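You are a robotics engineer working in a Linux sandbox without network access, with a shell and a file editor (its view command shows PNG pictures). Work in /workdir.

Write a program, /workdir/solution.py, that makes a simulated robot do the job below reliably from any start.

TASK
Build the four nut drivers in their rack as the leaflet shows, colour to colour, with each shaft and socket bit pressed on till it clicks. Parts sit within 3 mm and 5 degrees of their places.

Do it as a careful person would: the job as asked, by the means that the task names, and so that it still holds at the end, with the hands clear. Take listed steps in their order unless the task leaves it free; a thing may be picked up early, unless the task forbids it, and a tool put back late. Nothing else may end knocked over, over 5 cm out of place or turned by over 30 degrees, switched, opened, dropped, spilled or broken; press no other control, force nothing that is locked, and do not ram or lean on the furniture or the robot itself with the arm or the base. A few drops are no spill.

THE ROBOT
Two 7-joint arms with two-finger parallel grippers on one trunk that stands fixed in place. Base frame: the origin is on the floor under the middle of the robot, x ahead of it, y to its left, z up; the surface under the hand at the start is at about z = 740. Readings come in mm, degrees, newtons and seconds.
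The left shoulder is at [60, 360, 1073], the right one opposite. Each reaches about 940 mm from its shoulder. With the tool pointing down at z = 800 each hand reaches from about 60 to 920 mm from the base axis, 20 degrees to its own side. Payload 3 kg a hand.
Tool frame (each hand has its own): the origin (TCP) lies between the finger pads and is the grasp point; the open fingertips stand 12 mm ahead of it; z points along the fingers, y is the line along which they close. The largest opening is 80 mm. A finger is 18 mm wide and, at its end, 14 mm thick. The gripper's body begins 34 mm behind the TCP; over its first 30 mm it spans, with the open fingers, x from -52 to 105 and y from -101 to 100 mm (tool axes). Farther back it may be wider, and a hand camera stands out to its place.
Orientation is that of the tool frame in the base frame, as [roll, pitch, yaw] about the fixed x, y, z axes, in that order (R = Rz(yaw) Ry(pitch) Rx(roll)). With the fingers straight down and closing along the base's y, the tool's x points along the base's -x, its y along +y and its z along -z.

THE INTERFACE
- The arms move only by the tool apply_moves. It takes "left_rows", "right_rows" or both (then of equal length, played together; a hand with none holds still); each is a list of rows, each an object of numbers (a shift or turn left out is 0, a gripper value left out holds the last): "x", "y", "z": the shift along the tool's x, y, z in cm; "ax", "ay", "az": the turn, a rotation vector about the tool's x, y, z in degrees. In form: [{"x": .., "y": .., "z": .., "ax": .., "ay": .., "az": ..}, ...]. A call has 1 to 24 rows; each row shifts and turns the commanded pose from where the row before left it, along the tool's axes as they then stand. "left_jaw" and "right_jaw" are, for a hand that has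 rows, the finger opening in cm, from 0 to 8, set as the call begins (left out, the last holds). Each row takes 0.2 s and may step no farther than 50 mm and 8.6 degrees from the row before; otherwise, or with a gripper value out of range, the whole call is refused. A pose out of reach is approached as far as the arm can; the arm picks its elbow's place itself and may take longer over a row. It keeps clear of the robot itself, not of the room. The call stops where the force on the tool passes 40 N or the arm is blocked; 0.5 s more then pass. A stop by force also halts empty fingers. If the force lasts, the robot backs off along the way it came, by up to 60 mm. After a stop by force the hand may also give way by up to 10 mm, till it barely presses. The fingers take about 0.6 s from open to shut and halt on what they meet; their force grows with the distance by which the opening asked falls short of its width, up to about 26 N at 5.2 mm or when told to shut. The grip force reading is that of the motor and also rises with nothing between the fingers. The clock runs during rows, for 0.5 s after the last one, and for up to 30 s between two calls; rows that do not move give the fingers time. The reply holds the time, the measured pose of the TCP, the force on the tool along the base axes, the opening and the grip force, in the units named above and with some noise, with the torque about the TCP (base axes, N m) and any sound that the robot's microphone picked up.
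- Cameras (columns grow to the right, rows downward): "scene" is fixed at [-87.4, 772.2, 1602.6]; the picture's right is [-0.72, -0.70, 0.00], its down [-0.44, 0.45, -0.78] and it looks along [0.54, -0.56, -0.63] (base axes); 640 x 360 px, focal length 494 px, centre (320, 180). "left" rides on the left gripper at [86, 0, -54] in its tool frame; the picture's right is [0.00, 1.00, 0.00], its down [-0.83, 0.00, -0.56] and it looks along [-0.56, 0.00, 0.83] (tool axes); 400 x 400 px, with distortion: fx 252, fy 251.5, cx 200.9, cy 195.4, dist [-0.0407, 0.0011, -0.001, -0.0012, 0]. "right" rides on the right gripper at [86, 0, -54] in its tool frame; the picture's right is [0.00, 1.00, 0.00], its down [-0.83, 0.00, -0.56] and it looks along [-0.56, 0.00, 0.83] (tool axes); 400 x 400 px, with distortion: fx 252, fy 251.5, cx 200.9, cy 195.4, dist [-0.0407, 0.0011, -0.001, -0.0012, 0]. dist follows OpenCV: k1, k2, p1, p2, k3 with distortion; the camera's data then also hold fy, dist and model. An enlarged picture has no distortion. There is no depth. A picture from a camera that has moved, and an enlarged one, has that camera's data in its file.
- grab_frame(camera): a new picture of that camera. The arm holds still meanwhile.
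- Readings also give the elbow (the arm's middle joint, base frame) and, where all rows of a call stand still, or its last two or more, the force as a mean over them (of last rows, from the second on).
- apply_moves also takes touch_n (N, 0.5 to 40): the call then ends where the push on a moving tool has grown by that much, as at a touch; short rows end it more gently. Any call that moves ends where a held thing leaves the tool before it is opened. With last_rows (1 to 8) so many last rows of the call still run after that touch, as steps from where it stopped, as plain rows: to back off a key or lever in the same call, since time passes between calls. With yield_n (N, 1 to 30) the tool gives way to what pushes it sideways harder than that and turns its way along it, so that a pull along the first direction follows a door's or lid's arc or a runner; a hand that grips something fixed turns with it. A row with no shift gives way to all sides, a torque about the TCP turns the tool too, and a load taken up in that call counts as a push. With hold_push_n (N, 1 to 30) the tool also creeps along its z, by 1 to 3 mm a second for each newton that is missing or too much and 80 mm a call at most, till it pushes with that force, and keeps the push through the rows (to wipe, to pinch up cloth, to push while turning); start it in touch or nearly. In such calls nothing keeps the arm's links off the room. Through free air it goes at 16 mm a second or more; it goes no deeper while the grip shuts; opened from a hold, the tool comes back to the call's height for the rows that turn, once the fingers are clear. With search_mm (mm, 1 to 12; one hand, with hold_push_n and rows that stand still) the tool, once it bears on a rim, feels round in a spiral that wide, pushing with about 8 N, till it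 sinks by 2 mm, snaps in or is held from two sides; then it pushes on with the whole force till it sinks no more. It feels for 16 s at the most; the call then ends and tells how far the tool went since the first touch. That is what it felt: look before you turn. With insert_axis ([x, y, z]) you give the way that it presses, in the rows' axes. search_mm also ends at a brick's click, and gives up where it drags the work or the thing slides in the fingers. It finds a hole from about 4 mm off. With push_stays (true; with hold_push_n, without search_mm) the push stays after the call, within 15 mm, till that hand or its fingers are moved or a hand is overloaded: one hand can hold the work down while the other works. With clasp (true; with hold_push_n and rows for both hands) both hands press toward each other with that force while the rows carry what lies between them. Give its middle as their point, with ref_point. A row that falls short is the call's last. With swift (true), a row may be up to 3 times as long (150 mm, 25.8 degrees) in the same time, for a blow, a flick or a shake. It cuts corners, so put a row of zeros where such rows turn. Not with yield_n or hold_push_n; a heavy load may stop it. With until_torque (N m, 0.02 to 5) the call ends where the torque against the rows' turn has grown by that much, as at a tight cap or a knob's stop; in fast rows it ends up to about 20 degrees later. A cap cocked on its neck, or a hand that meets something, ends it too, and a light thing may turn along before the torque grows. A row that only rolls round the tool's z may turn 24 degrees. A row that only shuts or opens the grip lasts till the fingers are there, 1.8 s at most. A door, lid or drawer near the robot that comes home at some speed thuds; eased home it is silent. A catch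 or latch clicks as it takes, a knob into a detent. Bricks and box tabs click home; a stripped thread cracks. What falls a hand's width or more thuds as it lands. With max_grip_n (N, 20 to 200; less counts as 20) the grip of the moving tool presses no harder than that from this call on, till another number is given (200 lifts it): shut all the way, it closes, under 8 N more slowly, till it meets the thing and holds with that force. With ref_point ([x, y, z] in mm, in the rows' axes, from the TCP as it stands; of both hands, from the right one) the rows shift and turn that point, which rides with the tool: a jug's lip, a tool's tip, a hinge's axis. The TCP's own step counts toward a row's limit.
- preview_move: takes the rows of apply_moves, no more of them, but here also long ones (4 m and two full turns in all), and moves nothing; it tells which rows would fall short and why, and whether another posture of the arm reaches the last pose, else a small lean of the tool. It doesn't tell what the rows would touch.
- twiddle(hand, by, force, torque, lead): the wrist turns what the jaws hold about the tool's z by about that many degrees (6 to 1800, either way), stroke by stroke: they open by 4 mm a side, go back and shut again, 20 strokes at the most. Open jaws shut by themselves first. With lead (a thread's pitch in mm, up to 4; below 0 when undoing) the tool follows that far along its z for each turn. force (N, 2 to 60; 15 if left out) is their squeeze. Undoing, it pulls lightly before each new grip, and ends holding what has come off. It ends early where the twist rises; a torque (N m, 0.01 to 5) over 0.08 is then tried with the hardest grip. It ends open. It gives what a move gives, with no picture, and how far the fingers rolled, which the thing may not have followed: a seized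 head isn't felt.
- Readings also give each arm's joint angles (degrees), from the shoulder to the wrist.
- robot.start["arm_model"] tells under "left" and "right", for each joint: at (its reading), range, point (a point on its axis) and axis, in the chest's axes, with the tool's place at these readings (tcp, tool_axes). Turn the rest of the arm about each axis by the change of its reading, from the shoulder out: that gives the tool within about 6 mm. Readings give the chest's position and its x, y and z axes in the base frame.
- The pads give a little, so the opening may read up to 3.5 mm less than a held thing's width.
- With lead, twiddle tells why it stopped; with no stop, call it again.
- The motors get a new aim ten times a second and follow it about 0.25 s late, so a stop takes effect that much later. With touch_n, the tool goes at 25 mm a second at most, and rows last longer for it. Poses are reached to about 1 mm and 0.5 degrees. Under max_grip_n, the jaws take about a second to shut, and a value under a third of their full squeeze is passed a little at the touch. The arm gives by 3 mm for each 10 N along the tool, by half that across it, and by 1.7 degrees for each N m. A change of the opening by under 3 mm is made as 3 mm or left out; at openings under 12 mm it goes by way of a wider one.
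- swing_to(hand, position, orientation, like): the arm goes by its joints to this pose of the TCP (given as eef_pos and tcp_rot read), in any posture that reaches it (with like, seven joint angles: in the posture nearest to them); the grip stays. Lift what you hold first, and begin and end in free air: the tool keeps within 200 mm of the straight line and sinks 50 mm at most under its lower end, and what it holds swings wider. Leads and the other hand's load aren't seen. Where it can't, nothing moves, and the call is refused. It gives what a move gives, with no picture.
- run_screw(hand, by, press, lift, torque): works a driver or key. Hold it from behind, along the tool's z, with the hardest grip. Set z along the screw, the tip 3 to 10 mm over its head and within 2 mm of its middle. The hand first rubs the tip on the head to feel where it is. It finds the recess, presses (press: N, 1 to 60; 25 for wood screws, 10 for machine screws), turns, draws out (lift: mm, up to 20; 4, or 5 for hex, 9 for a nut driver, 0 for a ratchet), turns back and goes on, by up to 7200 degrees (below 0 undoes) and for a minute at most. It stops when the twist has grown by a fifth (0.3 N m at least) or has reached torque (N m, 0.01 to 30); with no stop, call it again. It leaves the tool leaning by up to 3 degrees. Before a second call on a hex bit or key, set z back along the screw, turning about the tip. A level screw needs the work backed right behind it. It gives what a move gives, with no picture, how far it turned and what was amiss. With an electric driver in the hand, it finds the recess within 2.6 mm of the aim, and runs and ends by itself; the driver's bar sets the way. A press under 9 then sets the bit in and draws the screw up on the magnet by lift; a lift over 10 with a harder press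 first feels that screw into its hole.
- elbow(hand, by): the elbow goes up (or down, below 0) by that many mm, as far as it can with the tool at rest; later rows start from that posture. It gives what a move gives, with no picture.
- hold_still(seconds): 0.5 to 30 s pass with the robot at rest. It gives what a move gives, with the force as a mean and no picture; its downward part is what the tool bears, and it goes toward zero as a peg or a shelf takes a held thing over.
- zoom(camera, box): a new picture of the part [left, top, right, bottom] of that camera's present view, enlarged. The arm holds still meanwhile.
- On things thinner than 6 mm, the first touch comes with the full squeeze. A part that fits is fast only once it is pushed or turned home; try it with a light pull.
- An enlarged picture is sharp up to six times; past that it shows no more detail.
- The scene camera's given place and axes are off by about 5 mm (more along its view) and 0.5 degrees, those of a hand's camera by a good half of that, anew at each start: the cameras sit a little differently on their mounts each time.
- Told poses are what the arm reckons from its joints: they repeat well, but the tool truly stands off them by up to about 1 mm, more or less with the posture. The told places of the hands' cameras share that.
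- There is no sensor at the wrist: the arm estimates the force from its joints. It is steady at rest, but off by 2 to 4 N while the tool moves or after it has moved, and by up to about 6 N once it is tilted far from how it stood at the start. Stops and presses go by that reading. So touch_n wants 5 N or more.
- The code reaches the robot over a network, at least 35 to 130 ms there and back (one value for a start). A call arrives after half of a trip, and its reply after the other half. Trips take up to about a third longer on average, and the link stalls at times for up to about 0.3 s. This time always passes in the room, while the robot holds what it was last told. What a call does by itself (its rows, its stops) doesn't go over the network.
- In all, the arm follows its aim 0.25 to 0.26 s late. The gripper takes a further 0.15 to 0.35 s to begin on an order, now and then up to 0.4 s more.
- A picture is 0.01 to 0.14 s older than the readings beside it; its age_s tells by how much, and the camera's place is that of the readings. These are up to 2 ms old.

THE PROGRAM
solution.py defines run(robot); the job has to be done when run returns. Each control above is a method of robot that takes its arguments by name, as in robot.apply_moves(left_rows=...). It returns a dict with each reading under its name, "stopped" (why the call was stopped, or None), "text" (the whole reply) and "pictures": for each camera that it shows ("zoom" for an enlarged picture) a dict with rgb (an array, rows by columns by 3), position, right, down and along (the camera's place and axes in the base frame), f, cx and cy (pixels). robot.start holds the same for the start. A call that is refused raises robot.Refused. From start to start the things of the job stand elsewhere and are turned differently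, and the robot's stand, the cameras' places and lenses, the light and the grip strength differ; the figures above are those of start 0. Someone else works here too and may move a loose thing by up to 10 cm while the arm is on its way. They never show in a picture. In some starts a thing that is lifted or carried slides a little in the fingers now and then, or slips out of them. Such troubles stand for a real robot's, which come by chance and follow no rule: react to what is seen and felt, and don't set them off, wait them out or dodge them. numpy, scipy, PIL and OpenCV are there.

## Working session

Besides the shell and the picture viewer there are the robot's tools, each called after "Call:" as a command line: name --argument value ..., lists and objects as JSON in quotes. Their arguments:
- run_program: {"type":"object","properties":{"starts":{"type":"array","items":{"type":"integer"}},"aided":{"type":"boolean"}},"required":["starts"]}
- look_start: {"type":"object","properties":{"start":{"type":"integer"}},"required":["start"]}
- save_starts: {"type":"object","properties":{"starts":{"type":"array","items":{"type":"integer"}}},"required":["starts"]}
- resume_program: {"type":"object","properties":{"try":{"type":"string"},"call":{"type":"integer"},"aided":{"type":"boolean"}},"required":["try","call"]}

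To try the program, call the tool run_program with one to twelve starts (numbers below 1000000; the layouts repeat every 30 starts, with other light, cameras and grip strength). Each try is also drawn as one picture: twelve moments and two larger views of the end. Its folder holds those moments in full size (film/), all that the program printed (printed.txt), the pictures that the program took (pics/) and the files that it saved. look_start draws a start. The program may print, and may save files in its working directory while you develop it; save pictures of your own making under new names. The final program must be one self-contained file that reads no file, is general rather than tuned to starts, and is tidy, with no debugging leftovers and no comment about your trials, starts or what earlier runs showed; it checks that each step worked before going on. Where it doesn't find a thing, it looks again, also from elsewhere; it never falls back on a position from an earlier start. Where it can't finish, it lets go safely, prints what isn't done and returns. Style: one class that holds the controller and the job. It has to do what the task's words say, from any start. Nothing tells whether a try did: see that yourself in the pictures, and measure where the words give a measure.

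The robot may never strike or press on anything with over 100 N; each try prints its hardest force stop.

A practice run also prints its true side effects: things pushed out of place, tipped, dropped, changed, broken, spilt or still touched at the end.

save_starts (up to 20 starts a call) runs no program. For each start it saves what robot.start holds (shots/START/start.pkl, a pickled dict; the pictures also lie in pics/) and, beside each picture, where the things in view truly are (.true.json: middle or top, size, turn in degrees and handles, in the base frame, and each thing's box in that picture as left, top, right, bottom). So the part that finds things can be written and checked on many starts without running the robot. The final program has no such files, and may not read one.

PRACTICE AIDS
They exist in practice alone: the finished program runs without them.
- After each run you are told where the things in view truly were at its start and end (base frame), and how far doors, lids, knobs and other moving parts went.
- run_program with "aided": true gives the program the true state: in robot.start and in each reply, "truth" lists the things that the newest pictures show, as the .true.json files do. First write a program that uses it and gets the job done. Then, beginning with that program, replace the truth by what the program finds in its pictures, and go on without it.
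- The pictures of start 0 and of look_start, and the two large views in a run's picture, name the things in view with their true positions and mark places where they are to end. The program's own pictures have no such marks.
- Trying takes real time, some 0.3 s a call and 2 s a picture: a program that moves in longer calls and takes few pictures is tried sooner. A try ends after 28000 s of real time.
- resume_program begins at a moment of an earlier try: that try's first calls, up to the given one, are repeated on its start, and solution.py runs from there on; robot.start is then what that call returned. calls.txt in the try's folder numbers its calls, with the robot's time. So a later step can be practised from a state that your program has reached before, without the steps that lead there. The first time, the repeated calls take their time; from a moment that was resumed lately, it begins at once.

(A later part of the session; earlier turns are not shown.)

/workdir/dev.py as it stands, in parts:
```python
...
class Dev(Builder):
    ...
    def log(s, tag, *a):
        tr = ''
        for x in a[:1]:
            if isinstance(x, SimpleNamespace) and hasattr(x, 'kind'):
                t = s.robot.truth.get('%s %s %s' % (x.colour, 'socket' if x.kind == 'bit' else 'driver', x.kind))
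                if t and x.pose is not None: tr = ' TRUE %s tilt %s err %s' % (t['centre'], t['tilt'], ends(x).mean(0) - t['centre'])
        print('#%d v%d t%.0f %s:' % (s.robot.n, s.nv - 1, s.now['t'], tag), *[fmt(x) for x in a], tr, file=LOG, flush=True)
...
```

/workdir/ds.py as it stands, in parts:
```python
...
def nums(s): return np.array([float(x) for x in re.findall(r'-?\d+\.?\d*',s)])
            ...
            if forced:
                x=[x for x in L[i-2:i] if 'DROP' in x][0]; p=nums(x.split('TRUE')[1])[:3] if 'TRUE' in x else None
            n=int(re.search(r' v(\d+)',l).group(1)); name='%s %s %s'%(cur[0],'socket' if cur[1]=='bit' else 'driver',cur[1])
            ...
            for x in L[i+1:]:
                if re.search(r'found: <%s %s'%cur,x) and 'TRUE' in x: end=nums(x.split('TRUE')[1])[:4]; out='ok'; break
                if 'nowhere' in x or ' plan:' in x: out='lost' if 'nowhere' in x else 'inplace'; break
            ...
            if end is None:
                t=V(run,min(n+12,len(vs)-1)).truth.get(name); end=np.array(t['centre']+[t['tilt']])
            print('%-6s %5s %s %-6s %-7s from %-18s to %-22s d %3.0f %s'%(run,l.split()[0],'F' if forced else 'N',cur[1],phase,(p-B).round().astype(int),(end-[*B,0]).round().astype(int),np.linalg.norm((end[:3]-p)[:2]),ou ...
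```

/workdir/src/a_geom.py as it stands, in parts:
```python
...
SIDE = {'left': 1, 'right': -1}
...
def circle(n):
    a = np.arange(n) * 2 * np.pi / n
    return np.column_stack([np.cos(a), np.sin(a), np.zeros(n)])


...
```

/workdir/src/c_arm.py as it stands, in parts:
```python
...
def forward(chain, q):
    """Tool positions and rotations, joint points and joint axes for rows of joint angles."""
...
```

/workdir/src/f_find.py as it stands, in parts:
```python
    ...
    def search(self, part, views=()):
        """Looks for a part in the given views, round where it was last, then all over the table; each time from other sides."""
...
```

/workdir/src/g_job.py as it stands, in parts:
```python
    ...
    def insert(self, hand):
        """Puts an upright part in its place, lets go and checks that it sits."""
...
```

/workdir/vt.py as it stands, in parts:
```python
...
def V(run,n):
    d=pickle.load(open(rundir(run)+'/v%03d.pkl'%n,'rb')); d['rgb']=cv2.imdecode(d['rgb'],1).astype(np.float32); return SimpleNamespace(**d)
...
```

```bash
cd /workdir && export OMP_NUM_THREADS=1; python - <<'EOF'
s=open('ds.py').read()
s=s.replace("if 'TRUE' in x else None","if 'TRUE' in x else nums(x.split('> ')[1])[:3]")
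s=s.replace("""and 'TRUE' in x: end=nums(x.split('TRUE')[1])[:4]; out""",""": end=nums(x.split('TRUE')[1])[:4] if 'TRUE' in x else np.array([*nums(x.split('<')[1])[:3],np.degrees(np.arccos(nums(x.split('<')[1])[5]))]); out""")
s=s.replace("end=np.array(t['centre']+[t['tilt']])","end=np.array(t['centre']+[t['tilt']]) if t else np.array([*B,0])")
open('ds.py','w').write(s)
EOF
python ds.py 30 | cut -c1-120
```

```text
30.30   #162 F handle to meet from [  29 -196  880]   to [  -8 -155  762   90]  d  55 ok
30.30   #227 N handle to meet from [  34 -266    0]   to [  19 -254  762   90]  d  19 ok
30.30   #295 F shaft  lift    from [-81  60 891]      to [-80  59 798   0]      d   2 ok
30.30   #352 F shaft  lift    from [-38   6 953]      to [-77   9 766  71]      d  39 ok
30.30   #443 F shaft  lift    from [-14  95 948]      to [-28 142 755  90]      d  49 ok
30.30   #467 F shaft  aside   from [-49 286 824]      to [-42 292 755  90]      d   8 ok
30.30   #504 F shaft  to dock from [-30 101 954]      to [ 26 155 755  90]      d  78 ok
30.30   #600 F shaft  lift    from [-77  93 895]      to [0 0 0 0]              d 121 lost
30.33    #86 F handle to dock from [ 52  51 905]      to [110  56 762  90]      d  58 ok
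30.33   #166 F handle to dock from [ -8  10 925]      to [-13  11 790   0]      d   4 ok
30.33   #262 F handle to meet from [  36 -209  857]   to [  -9 -173  762   90]  d  58 ok
30.33   #282 N handle to meet from [  11 -176    0]   to [ -50 -197  762   90]  d  65 ok
30.33   #401 F shaft  lift    from [-63  50 912]      to [ -7  48 780  54]      d  56 ok
30.33   #448 N shaft  aside   from [-66 292   0]      to [-71 301 755  90]      d  10 ok
30.33   #474 N shaft  aside   from [-58 307   0]      to [-98 373 746  90]      d  77 ok
30.33   #498 F shaft  to meet from [-72 257 894]      to [-89 266 755  90]      d  19 ok
30.33   #623 F shaft  lift    from [-43 111 966]      to [-58  50 755  90]      d  62 shove
30.33   #743 N shaft  aside   from [-30 169   0]      to [-16 170 755  90]      d  14 ok
30.33   #801 N bit    to dock from [ -25 -207    0]   to [-49 -91 756  90]      d 118 ok
30.33   #876 F bit    to dock from [ -32 -175  946]   to [-67 -90 756  90]      d  92 ok
30.33   #935 N bit    to meet from [-73 -73   0]      to [-200   -3  747   90]  d 145 ok
30.33  #1110 N bit    to dock from [-30 -98   0]      to [-30 -98 760   0]      d   0 ok
30.33  #1195 N shaft  aside   from [-101  165    0]   to [-31 215 755  90]      d  85 ok
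30.36    #96 F handle to meet from [ 60 150 885]      to [ 49 177 762  90]      d  29 ok
30.36   #155 N handle lift    from [ 40 275   0]      to [ 27 274 762  90]      d  13 ok
30.36   #221 F handle to meet from [  39 -215  845]   to [  23 -162  762   90]  d  54 ok
30.36   #400 F shaft  lift    from [-51 122 958]      to [-58 183 755  90]      d  61 shove
30.36   #568 F shaft  to dock from [-30 107 963]      to [-24 166 755  90]      d  60 ok
30.36   #660 F bit    to meet from [  43 -316  825]   to [ 140 -444  747   90]  d 160 ok
30.36   #681 N bit    aside   from [ 133 -453    0]   to [ 161 -389  747   90]  d  70 ok
30.36   #843 N bit    to dock from [ -7 -85   0]      to [ -22 -181  757   90]  d  98 ok
30.36   #862 N bit    aside   from [ -78 -232    0]   to [ -78 -231  757   90]  d   0 ok
30.36   #992 N bit    aside   from [-57 -23   0]      to [-57 -23 758  90]      d   1 ok
30.36  #1017 F bit    aside   from [-46 -90 960]      to [-45 -73 758  90]      d  17 ok
30.36  #1093 F bit    to dock from [ 13 -93 972]      to [0 0 0 0]              d  94 lost
30.37   #253 F shaft  lift    from [ -2  32 948]      to [ -8  71 755  90]      d  40 STUCK
30.37   #402 N shaft  aside   from [-26 -47   0]      to [-26 -47 755  90]      d   0 ok
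30.37   #617 F bit    to dock from [-28 -97 971]      to [0 0 0 0]              d 101 lost
30.37   #686 F bit    lift    from [-28 -97 948]      to [0 0 0 0]              d 101 lost
30.37   #798 F shaft  aside   from [-122 -131  874]   to [0 0 0 0]              d 179 lost
30.40   #111 F handle to meet from [ 70 120 909]      to [128 122 762 100]      d  57 ok
30.40   #200 F handle to dock from [  36 -100  970]   to [ -29 -123  762   90]  d  69 ok
30.40   #221 F handle aside   from [-58 -44 868]      to [-46 -33 762  90]      d  16 ok
30.40   #288 F handle to dock from [  1 -47 968]      to [-55 -47 762  90]      d  56 ok
30.40   #399 F shaft  lift    from [-45  43 928]      to [ -5  41 779  54]      d  40 ok
30.40   #448 F shaft  to meet from [ -51 -297  858]   to [ -68 -354  746   90]  d  59 ok
30.40   #523 F shaft  lift    from [ 10 -31 947]      to [  9 -33 800   0]      d   2 ok
30.41   #279 F handle to dock from [ 54 -34 956]      to [-31 -22 762  90]      d  86 ok
30.41   #304 F handle to meet from [  2 -88 900]      to [-57 -68 762  90]      d  63 ok
30.41   #342 F handle to dock from [  32 -162  960]   to [  32 -152  790    0]  d   9 ok
30.41   #514 F shaft  lift    from [-62 134 970]      to [ 18 186 755  90]      d  96 ok
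30.41   #783 F bit    to dock from [ -29  -47 1001]   to [-27 -47 760   0]      d   2 ok
30.41   #878 F bit    to dock from [ 29  96 974]      to [-106  104  763  180]  d 136 ok
30.41  #1014 F bit    to dock from [-41  94 991]      to [ -7  66 755  90]      d  44 ok
30.44    #63 F handle to meet from [ 59 151 884]      to [115 218 762  90]      d  87 ok
30.44   #240 F handle to dock from [  23 -240  977]   to [  19 -293  762   90]  d  53 ok
30.44   #447 F bit    to meet from [   3 -334  878]   to [   1 -361  747   90]  d  27 ok
30.44   #494 F bit    to dock from [ 23  32 973]      to [-63  13 760   0]      d  87 ok
30.44   #541 F bit    lift    from [ 19  32 972]      to [-137  130  747   90]  d 185 ok
30.44   #637 F bit    to dock from [-31  28 974]      to [-33  34 756  90]      d   7 ok
30.44   #663 F bit    aside   from [-54   8 923]      to [-48   9 756  90]      d   6 ok
30.45   #258 F shaft  lift    from [-69  54 904]      to [-71  -8 755  90]      d  62 ok
30.45   #283 F shaft  aside   from [-70 -17 878]      to [-70 -20 755  90]      d   3 ok
30.45   #342 F shaft  to dock from [-10  31 949]      to [-80 -22 755  90]      d  88 ok
30.45   #386 N shaft  lift    from [-105  -29    0]   to [-113  -30  755   90]  d   9 ok
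30.45   #425 F shaft  to dock from [ -30  -14 1001]   to [-35   3 755  90]      d  18 shove
30.45   #497 F shaft  to meet from [-51  -7 941]      to [-70   1 755  90]      d  20 ok
30.45   #519 F shaft  lift    from [-37  -7 951]      to [-36  -6 796   0]      d   0 ok
30.45   #575 F shaft  lift    from [ 33  95 949]      to [-16  49 774  59]      d  67 ok
30.46   #314 F shaft  lift    from [ -8 -31 948]      to [-66  22 755  90]      d  79 ok
30.46   #375 F shaft  to dock from [-32   4 952]      to [-76 -37 755  90]      d  60 ok
30.46   #419 F shaft  to meet from [-88 243 867]      to [-83 287 755  90]      d  44 ok
30.46   #576 F bit    to dock from [-10 -51 972]      to [-10 -52 760   0]      d   1 ok
30.46   #666 F bit    to dock from [-57  63 934]      to [-30  48 757  90]      d  32 ok
30.46   #692 F bit    to meet from [-32 115 938]      to [ -6 105 760  73]      d  28 ok
30.46   #734 F bit    to dock from [-10 -29 973]      to [-10 -30 760   0]      d   1 ok
30.47    #61 F bit    aside   from [ 69 -42 842]      to [0 0 0 0]              d  80 lost
30.47   #251 F handle to meet from [ 61 145 890]      to [ 41  59 808  90]      d  89 ok
30.47   #348 F handle to dock from [ 57   9 969]      to [ 57   8 836   0]      d   1 ok
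30.47   #484 F handle lift    from [ -4  -6 958]      to [-58  -6 762  90]      d  53 ok
30.47   #561 F handle docked  from [ -5  -6 919]      to [-57  -8 762  90]      d  52 ok
30.47   #849 F handle to dock from [ 33 -29 976]      to [ 160 -122  781  131]  d 158 ok
30.47   #926 F handle lift    from [-26   5 948]      to [-24   5 790   0]      d   2 ok
30.47  #1484 N handle lift    from [-67 -10   0]      to [-68  -7 790   0]      d   4 ok
30.48   #253 F shaft  lift    from [ 43  32 948]      to [0 0 0 0]              d  54 inplace
30.48   #270 F shaft  lift    from [ 44  33 958]      to [0 0 0 0]              d  55 inplace
30.48   #317 F shaft  lift    from [-12 -33 948]      to [-57 -40 755  90]      d  46 ok
30.48   #340 F shaft  aside   from [-61 134 896]      to [-26 110 755  90]      d  43 STUCK
30.48   #407 F shaft  lift    from [-59  23 915]      to [-19  54 755  90]      d  51 shove
30.48   #618 F shaft  to dock from [ 25 -32 948]      to [-72  31 755  90]      d 116 ok
30.48   #741 F bit    to meet from [ -13 -208  855]   to [-69  18 755  90]      d 232 STUCK
30.50   #402 F handle to dock from [  25 -194  926]   to [  18 -240  775   68]  d  47 ok
30.50   #468 F handle to dock from [  5 -77 975]      to [ -37 -118  762   90]  d  58 ok
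30.50   #629 F shaft  lift    from [-33  35 946]      to [-80 -21 755  90]      d  73 ok
30.50   #732 F shaft  lift    from [-64 138 948]      to [ 39 187 755  90]      d 114 ok
30.50   #774 F shaft  to meet from [-91 -67 854]      to [0 0 0 0]              d 113 lost
30.50   #916 F shaft  lift    from [-64  43 910]      to [-41  83 773  63]      d  47 ok
30.50   #962 F shaft  to meet from [  11 -190  900]   to [  58 -187  755   90]  d  47 ok
```

```bash
cd /workdir && python sm.py 30.30 895 960 | cut -c1-200 | head -30; echo; python sm.py 30.41 60 110 | cut -c1-200 | grep -v refused; echo; python sm.py 30.50 545 580 | cut -c1-200;  echo; python sm.py 30.44 270 290 | cut -c1-200; echo; python sm.py 30.36 980 1000 | cut -c1-200
```

```text
#897 v219 t1377 strays: <blue shaft unseen [523.8 123.4 740.] ax [1. 0. 0.] m [np.float64(0.8)]> [[0.8 [830.2 49.4 757.]] [2.3 [817.9 60.1 757.]]]
#905 v222 t1389 strays: <blue shaft unseen [523.8 123.4 740.] ax [1. 0. 0.] m [np.float64(0.8)]> []
#907 v223 t1392 strays: <blue shaft unseen [523.8 123.4 740.] ax [1. 0. 0.] m [np.float64(0.8)]> []
#909 v224 t1395 strays: <blue shaft unseen [523.8 123.4 740.] ax [1. 0. 0.] m [np.float64(0.8)]> []
#911 v225 t1399 strays: <blue shaft unseen [523.8 123.4 740.] ax [1. 0. 0.] m [np.float64(0.8)]> []
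#913 v226 t1402 strays: <blue shaft unseen [523.8 123.4 740.] ax [1. 0. 0.] m [np.float64(0.8)]> []
#915 v227 t1406 strays: <blue shaft unseen [523.8 123.4 740.] ax [1. 0. 0.] m [np.float64(0.8)]> []
#917 v228 t1410 strays: <blue shaft unseen [523.8 123.4 740.] ax [1. 0. 0.] m [np.float64(0.8)]> []
#919 v229 t1412 strays: <blue shaft unseen [523.8 123.4 740.] ax [1. 0. 0.] m [np.float64(0.8)]> []
#921 v230 t1415 strays: <blue shaft unseen [523.8 123.4 740.] ax [1. 0. 0.] m [np.float64(0.8)]> []
#921 v230 t1415 SETBACK: search it is nowhere to be seen
#921 v230 t1415 plan: <yellow bit loose [593.2 -313.0 746.8] ax [-0.3 0.9 -0.] m []> right True -0.5 ([596.1 -322.3 753.8] [180. -0. -72.6]) 25.7 1.3 [1.3 0. 7.]
#925 v231 t1423 refit: <yellow bit loose [593.2 -313.0 746.8] ax [-0.3 0.9 -0.] m [np.float64(0.0)]> ([596.5 -323.5 746.8] [178.6 -90. 108.9])
#925 v231 t1423 refit: <yellow bit loose [593.3 -299.9 746.8] ax [-0.3 0.9 -0.] m [np.float64(0.0)]> ([592.3 -310.2 746.8] [178.6 -90. 108.9])
#925 v231 t1423 SETBACK: build it is not where it was
#928 v232 t1427 strays: <yellow bit unseen [593.2 -313.0 746.8] ax [-0.3 0.9 -0.] m [np.float64(0.0)]> [[0.1 [524.5 -381.4 757.]] [1.6 [766.1 -419.3 757.]] [1.4 [766.3 -377.0 757.]] [1.1 [785.1 -350.7
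#932 v234 t1431 identify: <yellow bit [524.3 -378.7 745.7] ax [0.2 0.9 -0.0] m [np.float64(0.9), np.float64(0.9)]> [[b 0.3] [b 0.4] [b 0.6] [b 0.9]] 0.7
#932 v234 t1431 found: <yellow bit [524.0 -378.9 746.8] ax [0.2 0.9 -0.] m [np.float64(0.8), np.float64(0.9)]>
#932 v234 t1431 plan: <yellow bit loose [524.0 -378.9 746.8] ax [0.2 0.9 -0.] m [np.float64(0.0)]> right True -0.0 ([521.2 -388.2 753.8] [180. -0. -106.5]) 25.7 1.3 [1.3 0. 7.]
#935 v235 t1436 refit: <yellow bit loose [524.6 -379.1 746.8] ax [0.2 0.9 -0.0] m [np.float64(0.9)]> ([520.9 -389.4 746.8] [179.7 -90. 73.7])
#935 v235 t1436 refit: <yellow bit loose [524.6 -379.1 746.8] ax [0.2 0.9 -0.0] m [np.float64(0.9)]> ([520.9 -389.4 746.8] [179.7 -90. 73.7])
#938 v235 t1441 grip: right [521.8 -388.1 753.5] [179.9 -0.7 -106.5] F [1.3 -1.5 -0.3] w 13.0 snapthud
#940 v235 t1444 meeting: [([621.7 -209.3 884.] [-180. 75. -90.])] -7.2
#949 v236 t1457 slid: <yellow bit held [621.8 -200.3 891.9] ax [0. 0.2 0.9] m [np.float64(0.9)]> -3.7 0.3
#950 v237 t1457 offered: <yellow bit held [622.6 -201.4 888.3] ax [-0. 0.2 0.9] m [np.float64(0.2), np.float64(0.5)]> [0.0 -0.8 -0.4] [-1. 0. 0.0] [-0.6 -1.7 -0.6]
#953 v237 t1466 grip: left [623.3 -197.4 902.5] [-163.6 0.2 179.8] F [-0.5 -3.1 -1.0] w 17.9 snapthud
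#954 v237 t1467 SETBACK: build the fingers missed it
#959 v237 t1476 meeting: [([621.7 -209.3 884.] [-180. 75. -90.])] -5.2

#62 v29 t104 identify: <yellow handle [759.6 -447.2 741.5] ax [1. -0.0 -0.0] m [np.float64(0.1), np.float64(0.0)]> [[h 0.0] [h 0.1] [h 0.1] [h 0.1]] 28.2
#62 v29 t104 unclear: <yellow handle [759.3 -447.4 743.1] ax [1. -0.1 0.0] m [np.float64(0.1), np.float64(0.0)]>
#65 v30 t113 identify: <yellow handle [763.7 -454.3 740.3] ax [-0.0 -0.0 -1.] m [np.float64(0.1), np.float64(0.1), np.float64(0.1)]> [[h 0.1] [h 0.1] [h 0.1] [h 0.1]] 9.1
#65 v30 t113 unclear: <yellow handle [764.0 -454.4 740.6] ax [-0. -0.0 -1.] m [np.float64(0.1), np.float64(0.1), np.float64(0.1)]>
#65 v30 t113 strays: <yellow bit unseen None ax None m []> []
#69 v31 t124 strays: <yellow bit unseen None ax None m []> [[0.8 [341.5 42.0 757.]] [1.1 [344.0 33.5 757.]]]
#77 v33 t135 identify: <yellow handle [349.3 44.9 774.6] ax [-0.5 -0.5 0.6] m [np.float64(0.2), np.float64(0.0)]> [[h 0.0] [h 0.0] [h 0.1] [h 0.1]] 0.6
#77 v33 t135 unclear: <yellow handle [349.8 44.8 773.7] ax [-0.5 -0.5 0.6] m [np.float64(0.2), np.float64(0.0)]>
#80 v34 t140 identify: <yellow handle [352.0 43.6 764.3] ax [0.0 -0.9 -0.1] m [np.float64(0.3), np.float64(0.0), np.float64(0.0)]> [[h 0.0] [h 0.0] [h 0.0] [h 0.1]] -0.1
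#80 v34 t140 unclear: <yellow handle [352.0 43.6 764.2] ax [0.0 -0.9 -0.1] m [np.float64(0.2), np.float64(0.0), np.float64(0.0)]>
#83 v35 t148 strays: <yellow bit unseen None ax None m []> [[0.9 [356.6 194.2 757.]] [0.8 [238.7 443.6 757.]]]
#103 v35 t161 SETBACK: identify the right hand was stopped: the arm fell short
#110 v37 t177 identify: <yellow shaft [355.9 142.5 765.4] ax [-0.4 0.5 0.7] m [None, np.float64(0.5)]> [[b 0.3] [b 0.3] [b 0.4] [s 0.5]] 0.0
#110 v37 t177 unclear: <yellow shaft [355.9 142.4 765.3] ax [-0.4 0.5 0.7] m [None, np.float64(0.5)]>

#545 v158 t982 sits: <green handle [546.8 -153.1 801.9] ax [0. 0.0 1.] m [np.float64(0.9)]> [1.3 -1.6 -1.0] [0.9 0.4]
#545 v158 t982 plan: <red handle loose [527.9 -394.3 761.9] ax [1. 0. -0.] m [np.float64(0.7)]> right True 1.5 ([541.9 -394.3 763.9] [180. -0.2 -180.]) 38.0 55.0 [55. 0. 2.]
#551 v159 t993 refit: <red handle loose [526.2 -394.5 761.7] ax [1. -0. -0.0] m [np.float64(0.8)]> ([486.9 -394.3 762.0] [-179.8 -89.8 -0.2])
#551 v159 t993 refit: <red handle loose [526.2 -394.4 761.7] ax [1. -0. -0.0] m [np.float64(0.8)]> ([484.9 -394.3 762.0] [-179.8 -89.8 -0.2])
#554 v159 t998 grip: right [540.5 -394.2 763.6] [179.8 -0.7 180.0] F [-1.2 0.8 2.7] w 24.7
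#556 v159 t1000 meeting: [([522.7 -300.9 909.] [180. 88. -110.])] -6.2
#563 v159 t1012 swing refused: [52.8 67.0 6.7 19.9 -4.5 91.8 35.0]
#565 v159 t1014 swing refused: [52.8 67.0 6.7 19.9 -4.5 91.8 35.0]
#567 v159 t1016 swing refused: [52.8 67.0 6.7 19.9 -4.5 91.8 35.0]
#569 v159 t1017 swing refused: [52.8 67.0 6.7 19.9 -4.5 91.8 35.0]
#571 v159 t1018 swing refused: [52.8 67.0 6.7 19.9 -4.5 91.8 35.0]
#573 v159 t1020 swing refused: [52.8 67.0 6.7 19.9 -4.5 91.8 35.0]
#574 v159 t1021 SETBACK: build the left hand was stopped: the arm fell short
#576 v159 t1026 meeting: [([522.7 -300.9 909.] [-180. 88. -90.])] -5.3
#580 v160 t1034 slid: <red handle held [522.7 -299.5 894.4] ax [0. 0.0 1.] m [np.float64(0.8)]> 0 0.8

#276 v57 t458 grip: right [519.1 -278.0 933.4] [165.5 -0.3 179.9] F [-0.5 0.6 1.9] w 25.6
#279 v57 t461 no way: left ([400. 560. 1060.] [180. 0. 180.])
#279 v57 t461 SETBACK: build the left hand has no clear way
#289 v57 t481 observer: ([493.5 272.2 881.9] [-179.9 35.9 90.1]) 0
#290 v58 t481 slid: <red handle held [494.0 126.4 866.0] ax [-0. 0. 1.] m [np.float64(0.8), np.float64(0.8)]> 0 0.8

#984 v193 t1546 identify: <blue bit [442.1 -44.3 759.4] ax [1. -0.0 -0.0] m [np.float64(0.9), np.float64(0.8)]> [[b 0.3] [b 0.3] [b 0.4] [b 0.9]] -0.6
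#984 v193 t1546 found: <blue bit [442.3 -44.3 758.1] ax [-1. 0.0 0.] m [np.float64(0.9), np.float64(0.9)]>
#984 v193 t1546 plan: <blue bit loose [442.3 -44.3 758.1] ax [-1. 0.0 0.] m [np.float64(0.0)]> right False -5.3 ([440.8 -44.2 762.6] [180. -0. 176.2]) 30.2 12.5 [-12.5 -0. 4.5]
#988 v194 t1558 refit: <blue bit loose [443.4 -43.6 758.0] ax [-1. 0.0 0.] m [np.float64(0.8)]> ([453.2 -45.0 758.1] [0.9 -90. -4.7])
#988 v194 t1558 refit: <blue bit loose [443.4 -43.6 758.0] ax [-1. 0.0 0.] m [np.float64(0.8)]> ([454.2 -45.0 758.1] [0.9 -90. -4.7])
#991 v194 t1563 grip: right [441.6 -43.2 761.9] [179.9 -0.1 175.9] F [-2.0 1.4 -1.2] w 17.2 snap
#992 v194 t1564 SETBACK: build it slipped out of the fingers
#993 v194 t1565 SETBACK: <lambda> the right hand was stopped: STOP1
#998 v195 t1572 strays: <blue bit unseen [443.1 -42.4 740.] ax [1. 0. 0.] m [np.float64(0.8)]> [[0.1 [441.8 -41.5 757.]]]
```

```bash
cd /workdir && export OMP_NUM_THREADS=1; cat > /tmp/t.py <<'EOF'
import sys; sys.path.insert(0,'/workdir')
from vt import *
import re
ref=[];acc=[]
for r in (26,27,28,29,30):
  for d in sorted(glob.glob('/workdir/runs/%03d_start*'%r)):
    for l in open(d+'/log.txt'):
        m=re.search(r'swing refused: \[(.*?)\]',l)
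        if m: ref.append(np.array(m.group(1).split(),float))
    for f in glob.glob(d+'/v*.pkl'):
        n=pickle.load(open(f,'rb'))['world']['now']
        for h in SIDE: acc.append([SIDE[h]]+list(n[h+'_joint angles']))
ref=np.unique(np.round(ref),axis=0); acc=np.unique(np.round(acc),axis=0)
pickle.dump((ref,acc),open('/tmp/ra.pkl','wb')); print(len(ref),len(acc))
EOF
python /tmp/t.py; cat > /tmp/t3.py <<'EOF'
import sys; sys.path.insert(0,'/workdir')
from vt import *
ref,acc=pickle.load(open('/tmp/ra.pkl','rb')); W=V(21,29).world; c=W['chain']['left']
print(c.points, np.degrees(c.limits).T, W['chain']['right'].points)
def el(q): return forward(c,np.radians(q))[2][:,3]
er=el(ref); ea=el(acc[:,1:])
I=np.full((700,1400,3),255,np.uint8)
for E,col in ((ea,(0,160,0)),(er,(0,0,255))):
    for e in E:
        cv2.circle(I,(int(e[0]+200),int(650-e[1])),2,col,-1)
for Q,col in ((acc[:,1:],(0,160,0)),(ref,(0,0,255))):
    for q in Q: cv2.circle(I,(int(950+3*q[0]),int(450-3*q[1])),2,col,-1)
cv2.line(I,(200,0),(200,700),0); cv2.line(I,(0,650),(700,650),0); cv2.line(I,(950,0),(950,700),0); cv2.line(I,(700,450),(1400,450),0)
cv2.imwrite('/tmp/m.png',I)
k=np.argsort(er[:,1]); 
for i in k[::8]: print(ref[i],er[i].round())
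EOF
python /tmp/t3.py
```

```text
84 9888
[[  59.86  359.82 1073.1 ]
 [  59.86  359.82 1073.1 ]
 [  35.35  369.11 1388.  ]
 [ 109.17  332.84 1394.8 ]
 [ 431.33  176.37 1233.8 ]
 [ 431.33  176.37 1233.8 ]
 [ 510.54  138.1  1126.7 ]] [[-164.  -99. -164.    6. -164.  -33. -209.]
 [ 164.   99.  164.  174.  164.  179.  119.]] [[  60.14 -360.18 1073.1 ]
 [  60.14 -360.18 1073.1 ]
 [ -12.85 -368.41 1380.4 ]
 [  65.14 -349.27 1399.5 ]
 [ 428.91 -266.53 1276.7 ]
 [ 428.91 -266.53 1276.7 ]
 [ 514.9  -247.69 1169.7 ]]
[ 80.  74.  10.  31. -10.  76.  -4.] [ 102.   36. 1082.]
[101.  66. -41.  77. 116.  -2. -73.] [  53.   41. 1145.]
[100.  59. -35.  86. 100.  -4. -65.] [  53.   51. 1178.]
[ 72.  61.   9.  48. -11.  71. -17.] [ 145.   55. 1155.]
[102.  54. -35.  96.  83.  -0. -55.] [  45.   61. 1204.]
[ 56.  61.  33.  63. -32.  65.  18.] [ 196.   78. 1166.]
[ 64.  50.  17.  77. -16.  55.  84.] [ 167.   86. 1216.]
[  62.   40.   22.   94.  -19.   49. -124.] [ 155.  114. 1266.]
[  61.    4.   19.  134.   15.   40. -154.] [  85.  259. 1383.]
[  97.   -9.   39.  157.   26.   29. -130.] [   7.  352. 1395.]
[  82.  -24.   32.  159.   26.   43. -156.] [   8.  418. 1390.]
```

View /tmp/m.png

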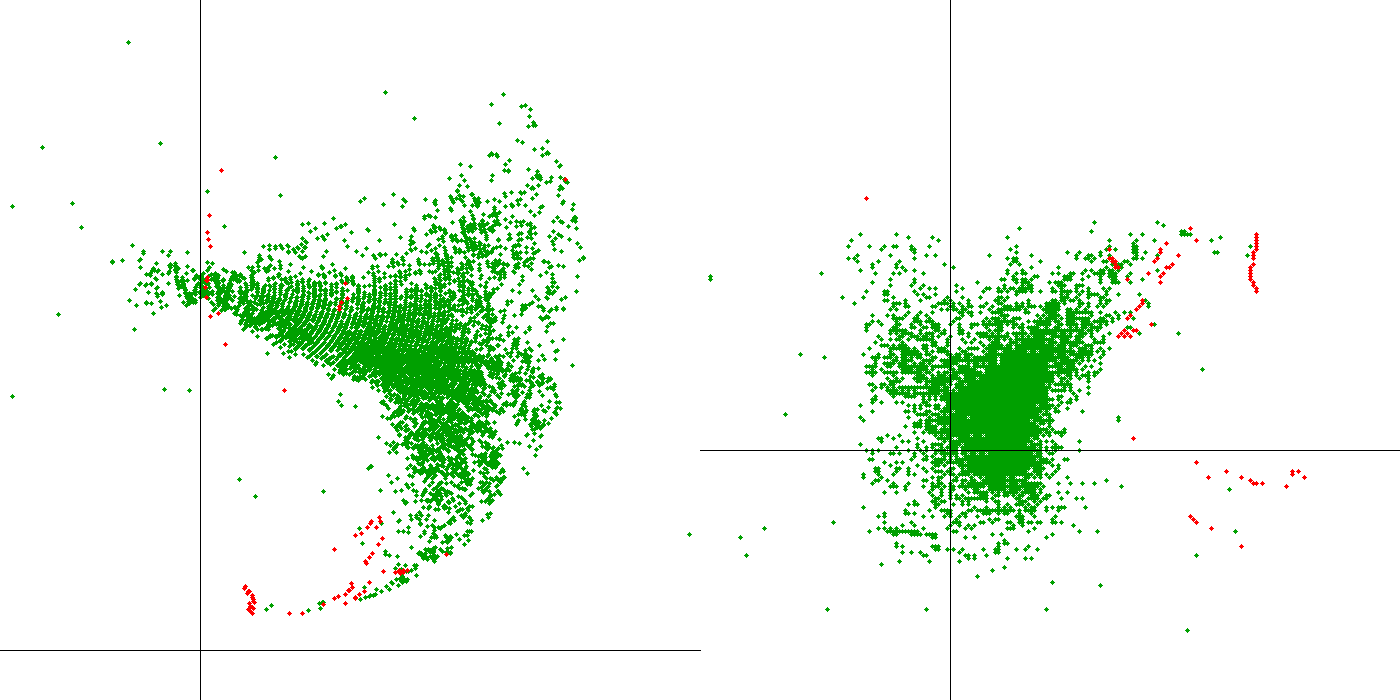

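```bash
cd /workdir && ls runs/030_start40 | grep -v '^v' | head; grep -l "not set down" -r runs --include=*.txt --include=*.json | head; python sm.py 30.40 100 330 'DROP|SETB|touch|sits|found|down|grip:|meeting' | cut -c1-190; grep -n "^99[0-4]\|^ *99[0-4]" runs/030_start36/calls.txt | cut -c1-300
```

```text
calls.txt
film
film.png
log.txt
pics
printed.txt
solution.py
#103 v31 t171 grip: left [589.5 255.6 763.8] [179.9 0.0 -179.8] F [0.0 1.8 0.8] w 24.6
#105 v31 t173 meeting: [([618.7 99.6 909.] [180. 88. 90.])] -6.2
#109 v31 t181 DROP: <blue handle held [575.7 255.4 761.6] ax [1. 0. -0.] m [np.float64(0.8)]> left ([619.1 99.5 908.8] [-176.1 88.3 94.])
#111 v31 t184 SETBACK: build it slipped out of the fingers
#120 v34 t196 found: <blue handle [676.3 101.7 761.7] ax [0.9 0.1 -0.1] m [np.float64(0.8), np.float64(0.8)]>
#127 v35 t206 grip: left [691.5 104.3 760.4] [-179.9 -10.3 -173.0] F [-0.6 1.5 0.1] w 24.6
#129 v35 t208 meeting: [([568.7 99.6 909.] [180. 75. 90.])] -6.8
#140 v37 t228 grip: right [569.3 91.2 933.0] [166.2 -0.1 180.0] F [-0.6 -0.8 -0.3] w 24.9
#154 v40 t245 grip: [1.4 0.3 81.5] [0.4 0. 80.8] [-0. -0. -1.] [-1.4 0.1 -0.0]
#161 v40 t256 touch -0.5: right [595.9 -114.7 843.1] [-179.8 0.4 -135.0] F [-2.1 -0.2 0.7] w 24.9 STOP18
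#165 v41 t259 sits: <blue handle [596.3 -115.8 803.2] ax [-0. 0. 1.] m [np.float64(0.8)]> [0.0 -0.5 0.2] [0.8 0.4]
#175 v42 t273 grip: right [590.3 -229.6 763.3] [179.7 -0.3 179.7] F [-1.1 0.4 0.7] w 24.6
#177 v42 t275 meeting: [([568.4 -200.3 909.] [-180. 88. -130.])] -5.2
#191 v44 t298 grip: left [570.1 -197.9 933.8] [-177.9 0.2 140.1] F [-0.7 1.3 1.7] w 24.9
#198 v44 t309 DROP: <green handle held [569.2 -199.4 893.5] ax [0.0 0.0 1.] m [np.float64(0.8), np.float64(0.6)]> left ([584.6 -119.9 970.5] [-178.9 0.3 137.5])
#200 v44 t312 SETBACK: build it slipped out of the fingers
#208 v47 t323 found: <green handle [519.4 -143.6 762.] ax [-0.9 -0.3 -0.] m [np.float64(0.6), np.float64(0.6)]>
#215 v48 t336 grip: right [515.3 -144.0 763.4] [-179.7 1.3 -160.8] F [-1.6 -0.7 -0.3] w 24.4
#219 v48 t344 DROP: <green handle held [444.0 -312.6 762.] ax [0.8 0.5 -0.] m [np.float64(0.6)]> right ([490.6 -64.3 868.1] [-179.5 0.1 -69.5])
#221 v48 t346 SETBACK: build it slipped out of the fingers
#230 v51 t359 found: <green handle [502.9 -53.7 762.] ax [0.3 -0.9 0.] m [np.float64(0.8), np.float64(0.8)]>
#239 v52 t374 grip: right [507.2 -68.7 767.3] [-169.9 0.0 -70.1] F [-1.9 0.0 -0.1] w 24.9
#245 v53 t382 put down: ([490.7 -36.0 767.4] [180. 0. -30.1])
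#247 v53 t387 down: right [490.7 -36.1 767.3] [179.9 0.0 -30.0] F [-1.4 -0.7 0.2] w 24.9 STOP7
#260 v55 t404 grip: right [488.0 -39.6 762.6] [180.0 -0.2 150.3] F [-0.5 -1.7 0.6] w 24.6
#262 v55 t406 meeting: [([518.5 -80.2 909.] [180. 88. -110.])] -5.5
#279 v57 t431 grip: left [520.1 -78.6 933.0] [-178.4 -0.2 160.1] F [-1.7 1.2 -0.3] w 24.9
#286 v57 t442 DROP: <green handle held [519.2 -79.4 892.7] ax [0.0 0.0 1.] m [np.float64(0.7), np.float64(0.8)]> left ([549.6 -67. 967.6] [-178.9 0.1 150.7])
#288 v57 t445 SETBACK: build it slipped out of the fingers
#297 v60 t458 found: <green handle [493.8 -67.6 762.] ax [-1. 0.0 0.] m [np.float64(0.8), np.float64(0.7)]>
#304 v61 t470 grip: right [508.2 -69.0 763.5] [-179.9 -0.4 -0.8] F [-1.7 0.8 0.6] w 24.4
#306 v61 t472 meeting: [([568.5 -140.3 939.] [-180. 88. -90.])] -5.5
#318 v63 t492 grip: left [569.1 -136.6 993.4] [178.5 1.4 -0.3] F [0.1 1.3 0.1] w 24.9
990:990 1561.4 s apply_moves
991:991 1562.6 s apply_moves
992:992 1563.8 s apply_moves
993:993 1564.8 s apply_moves
994:994 1565.9 s apply_moves
```

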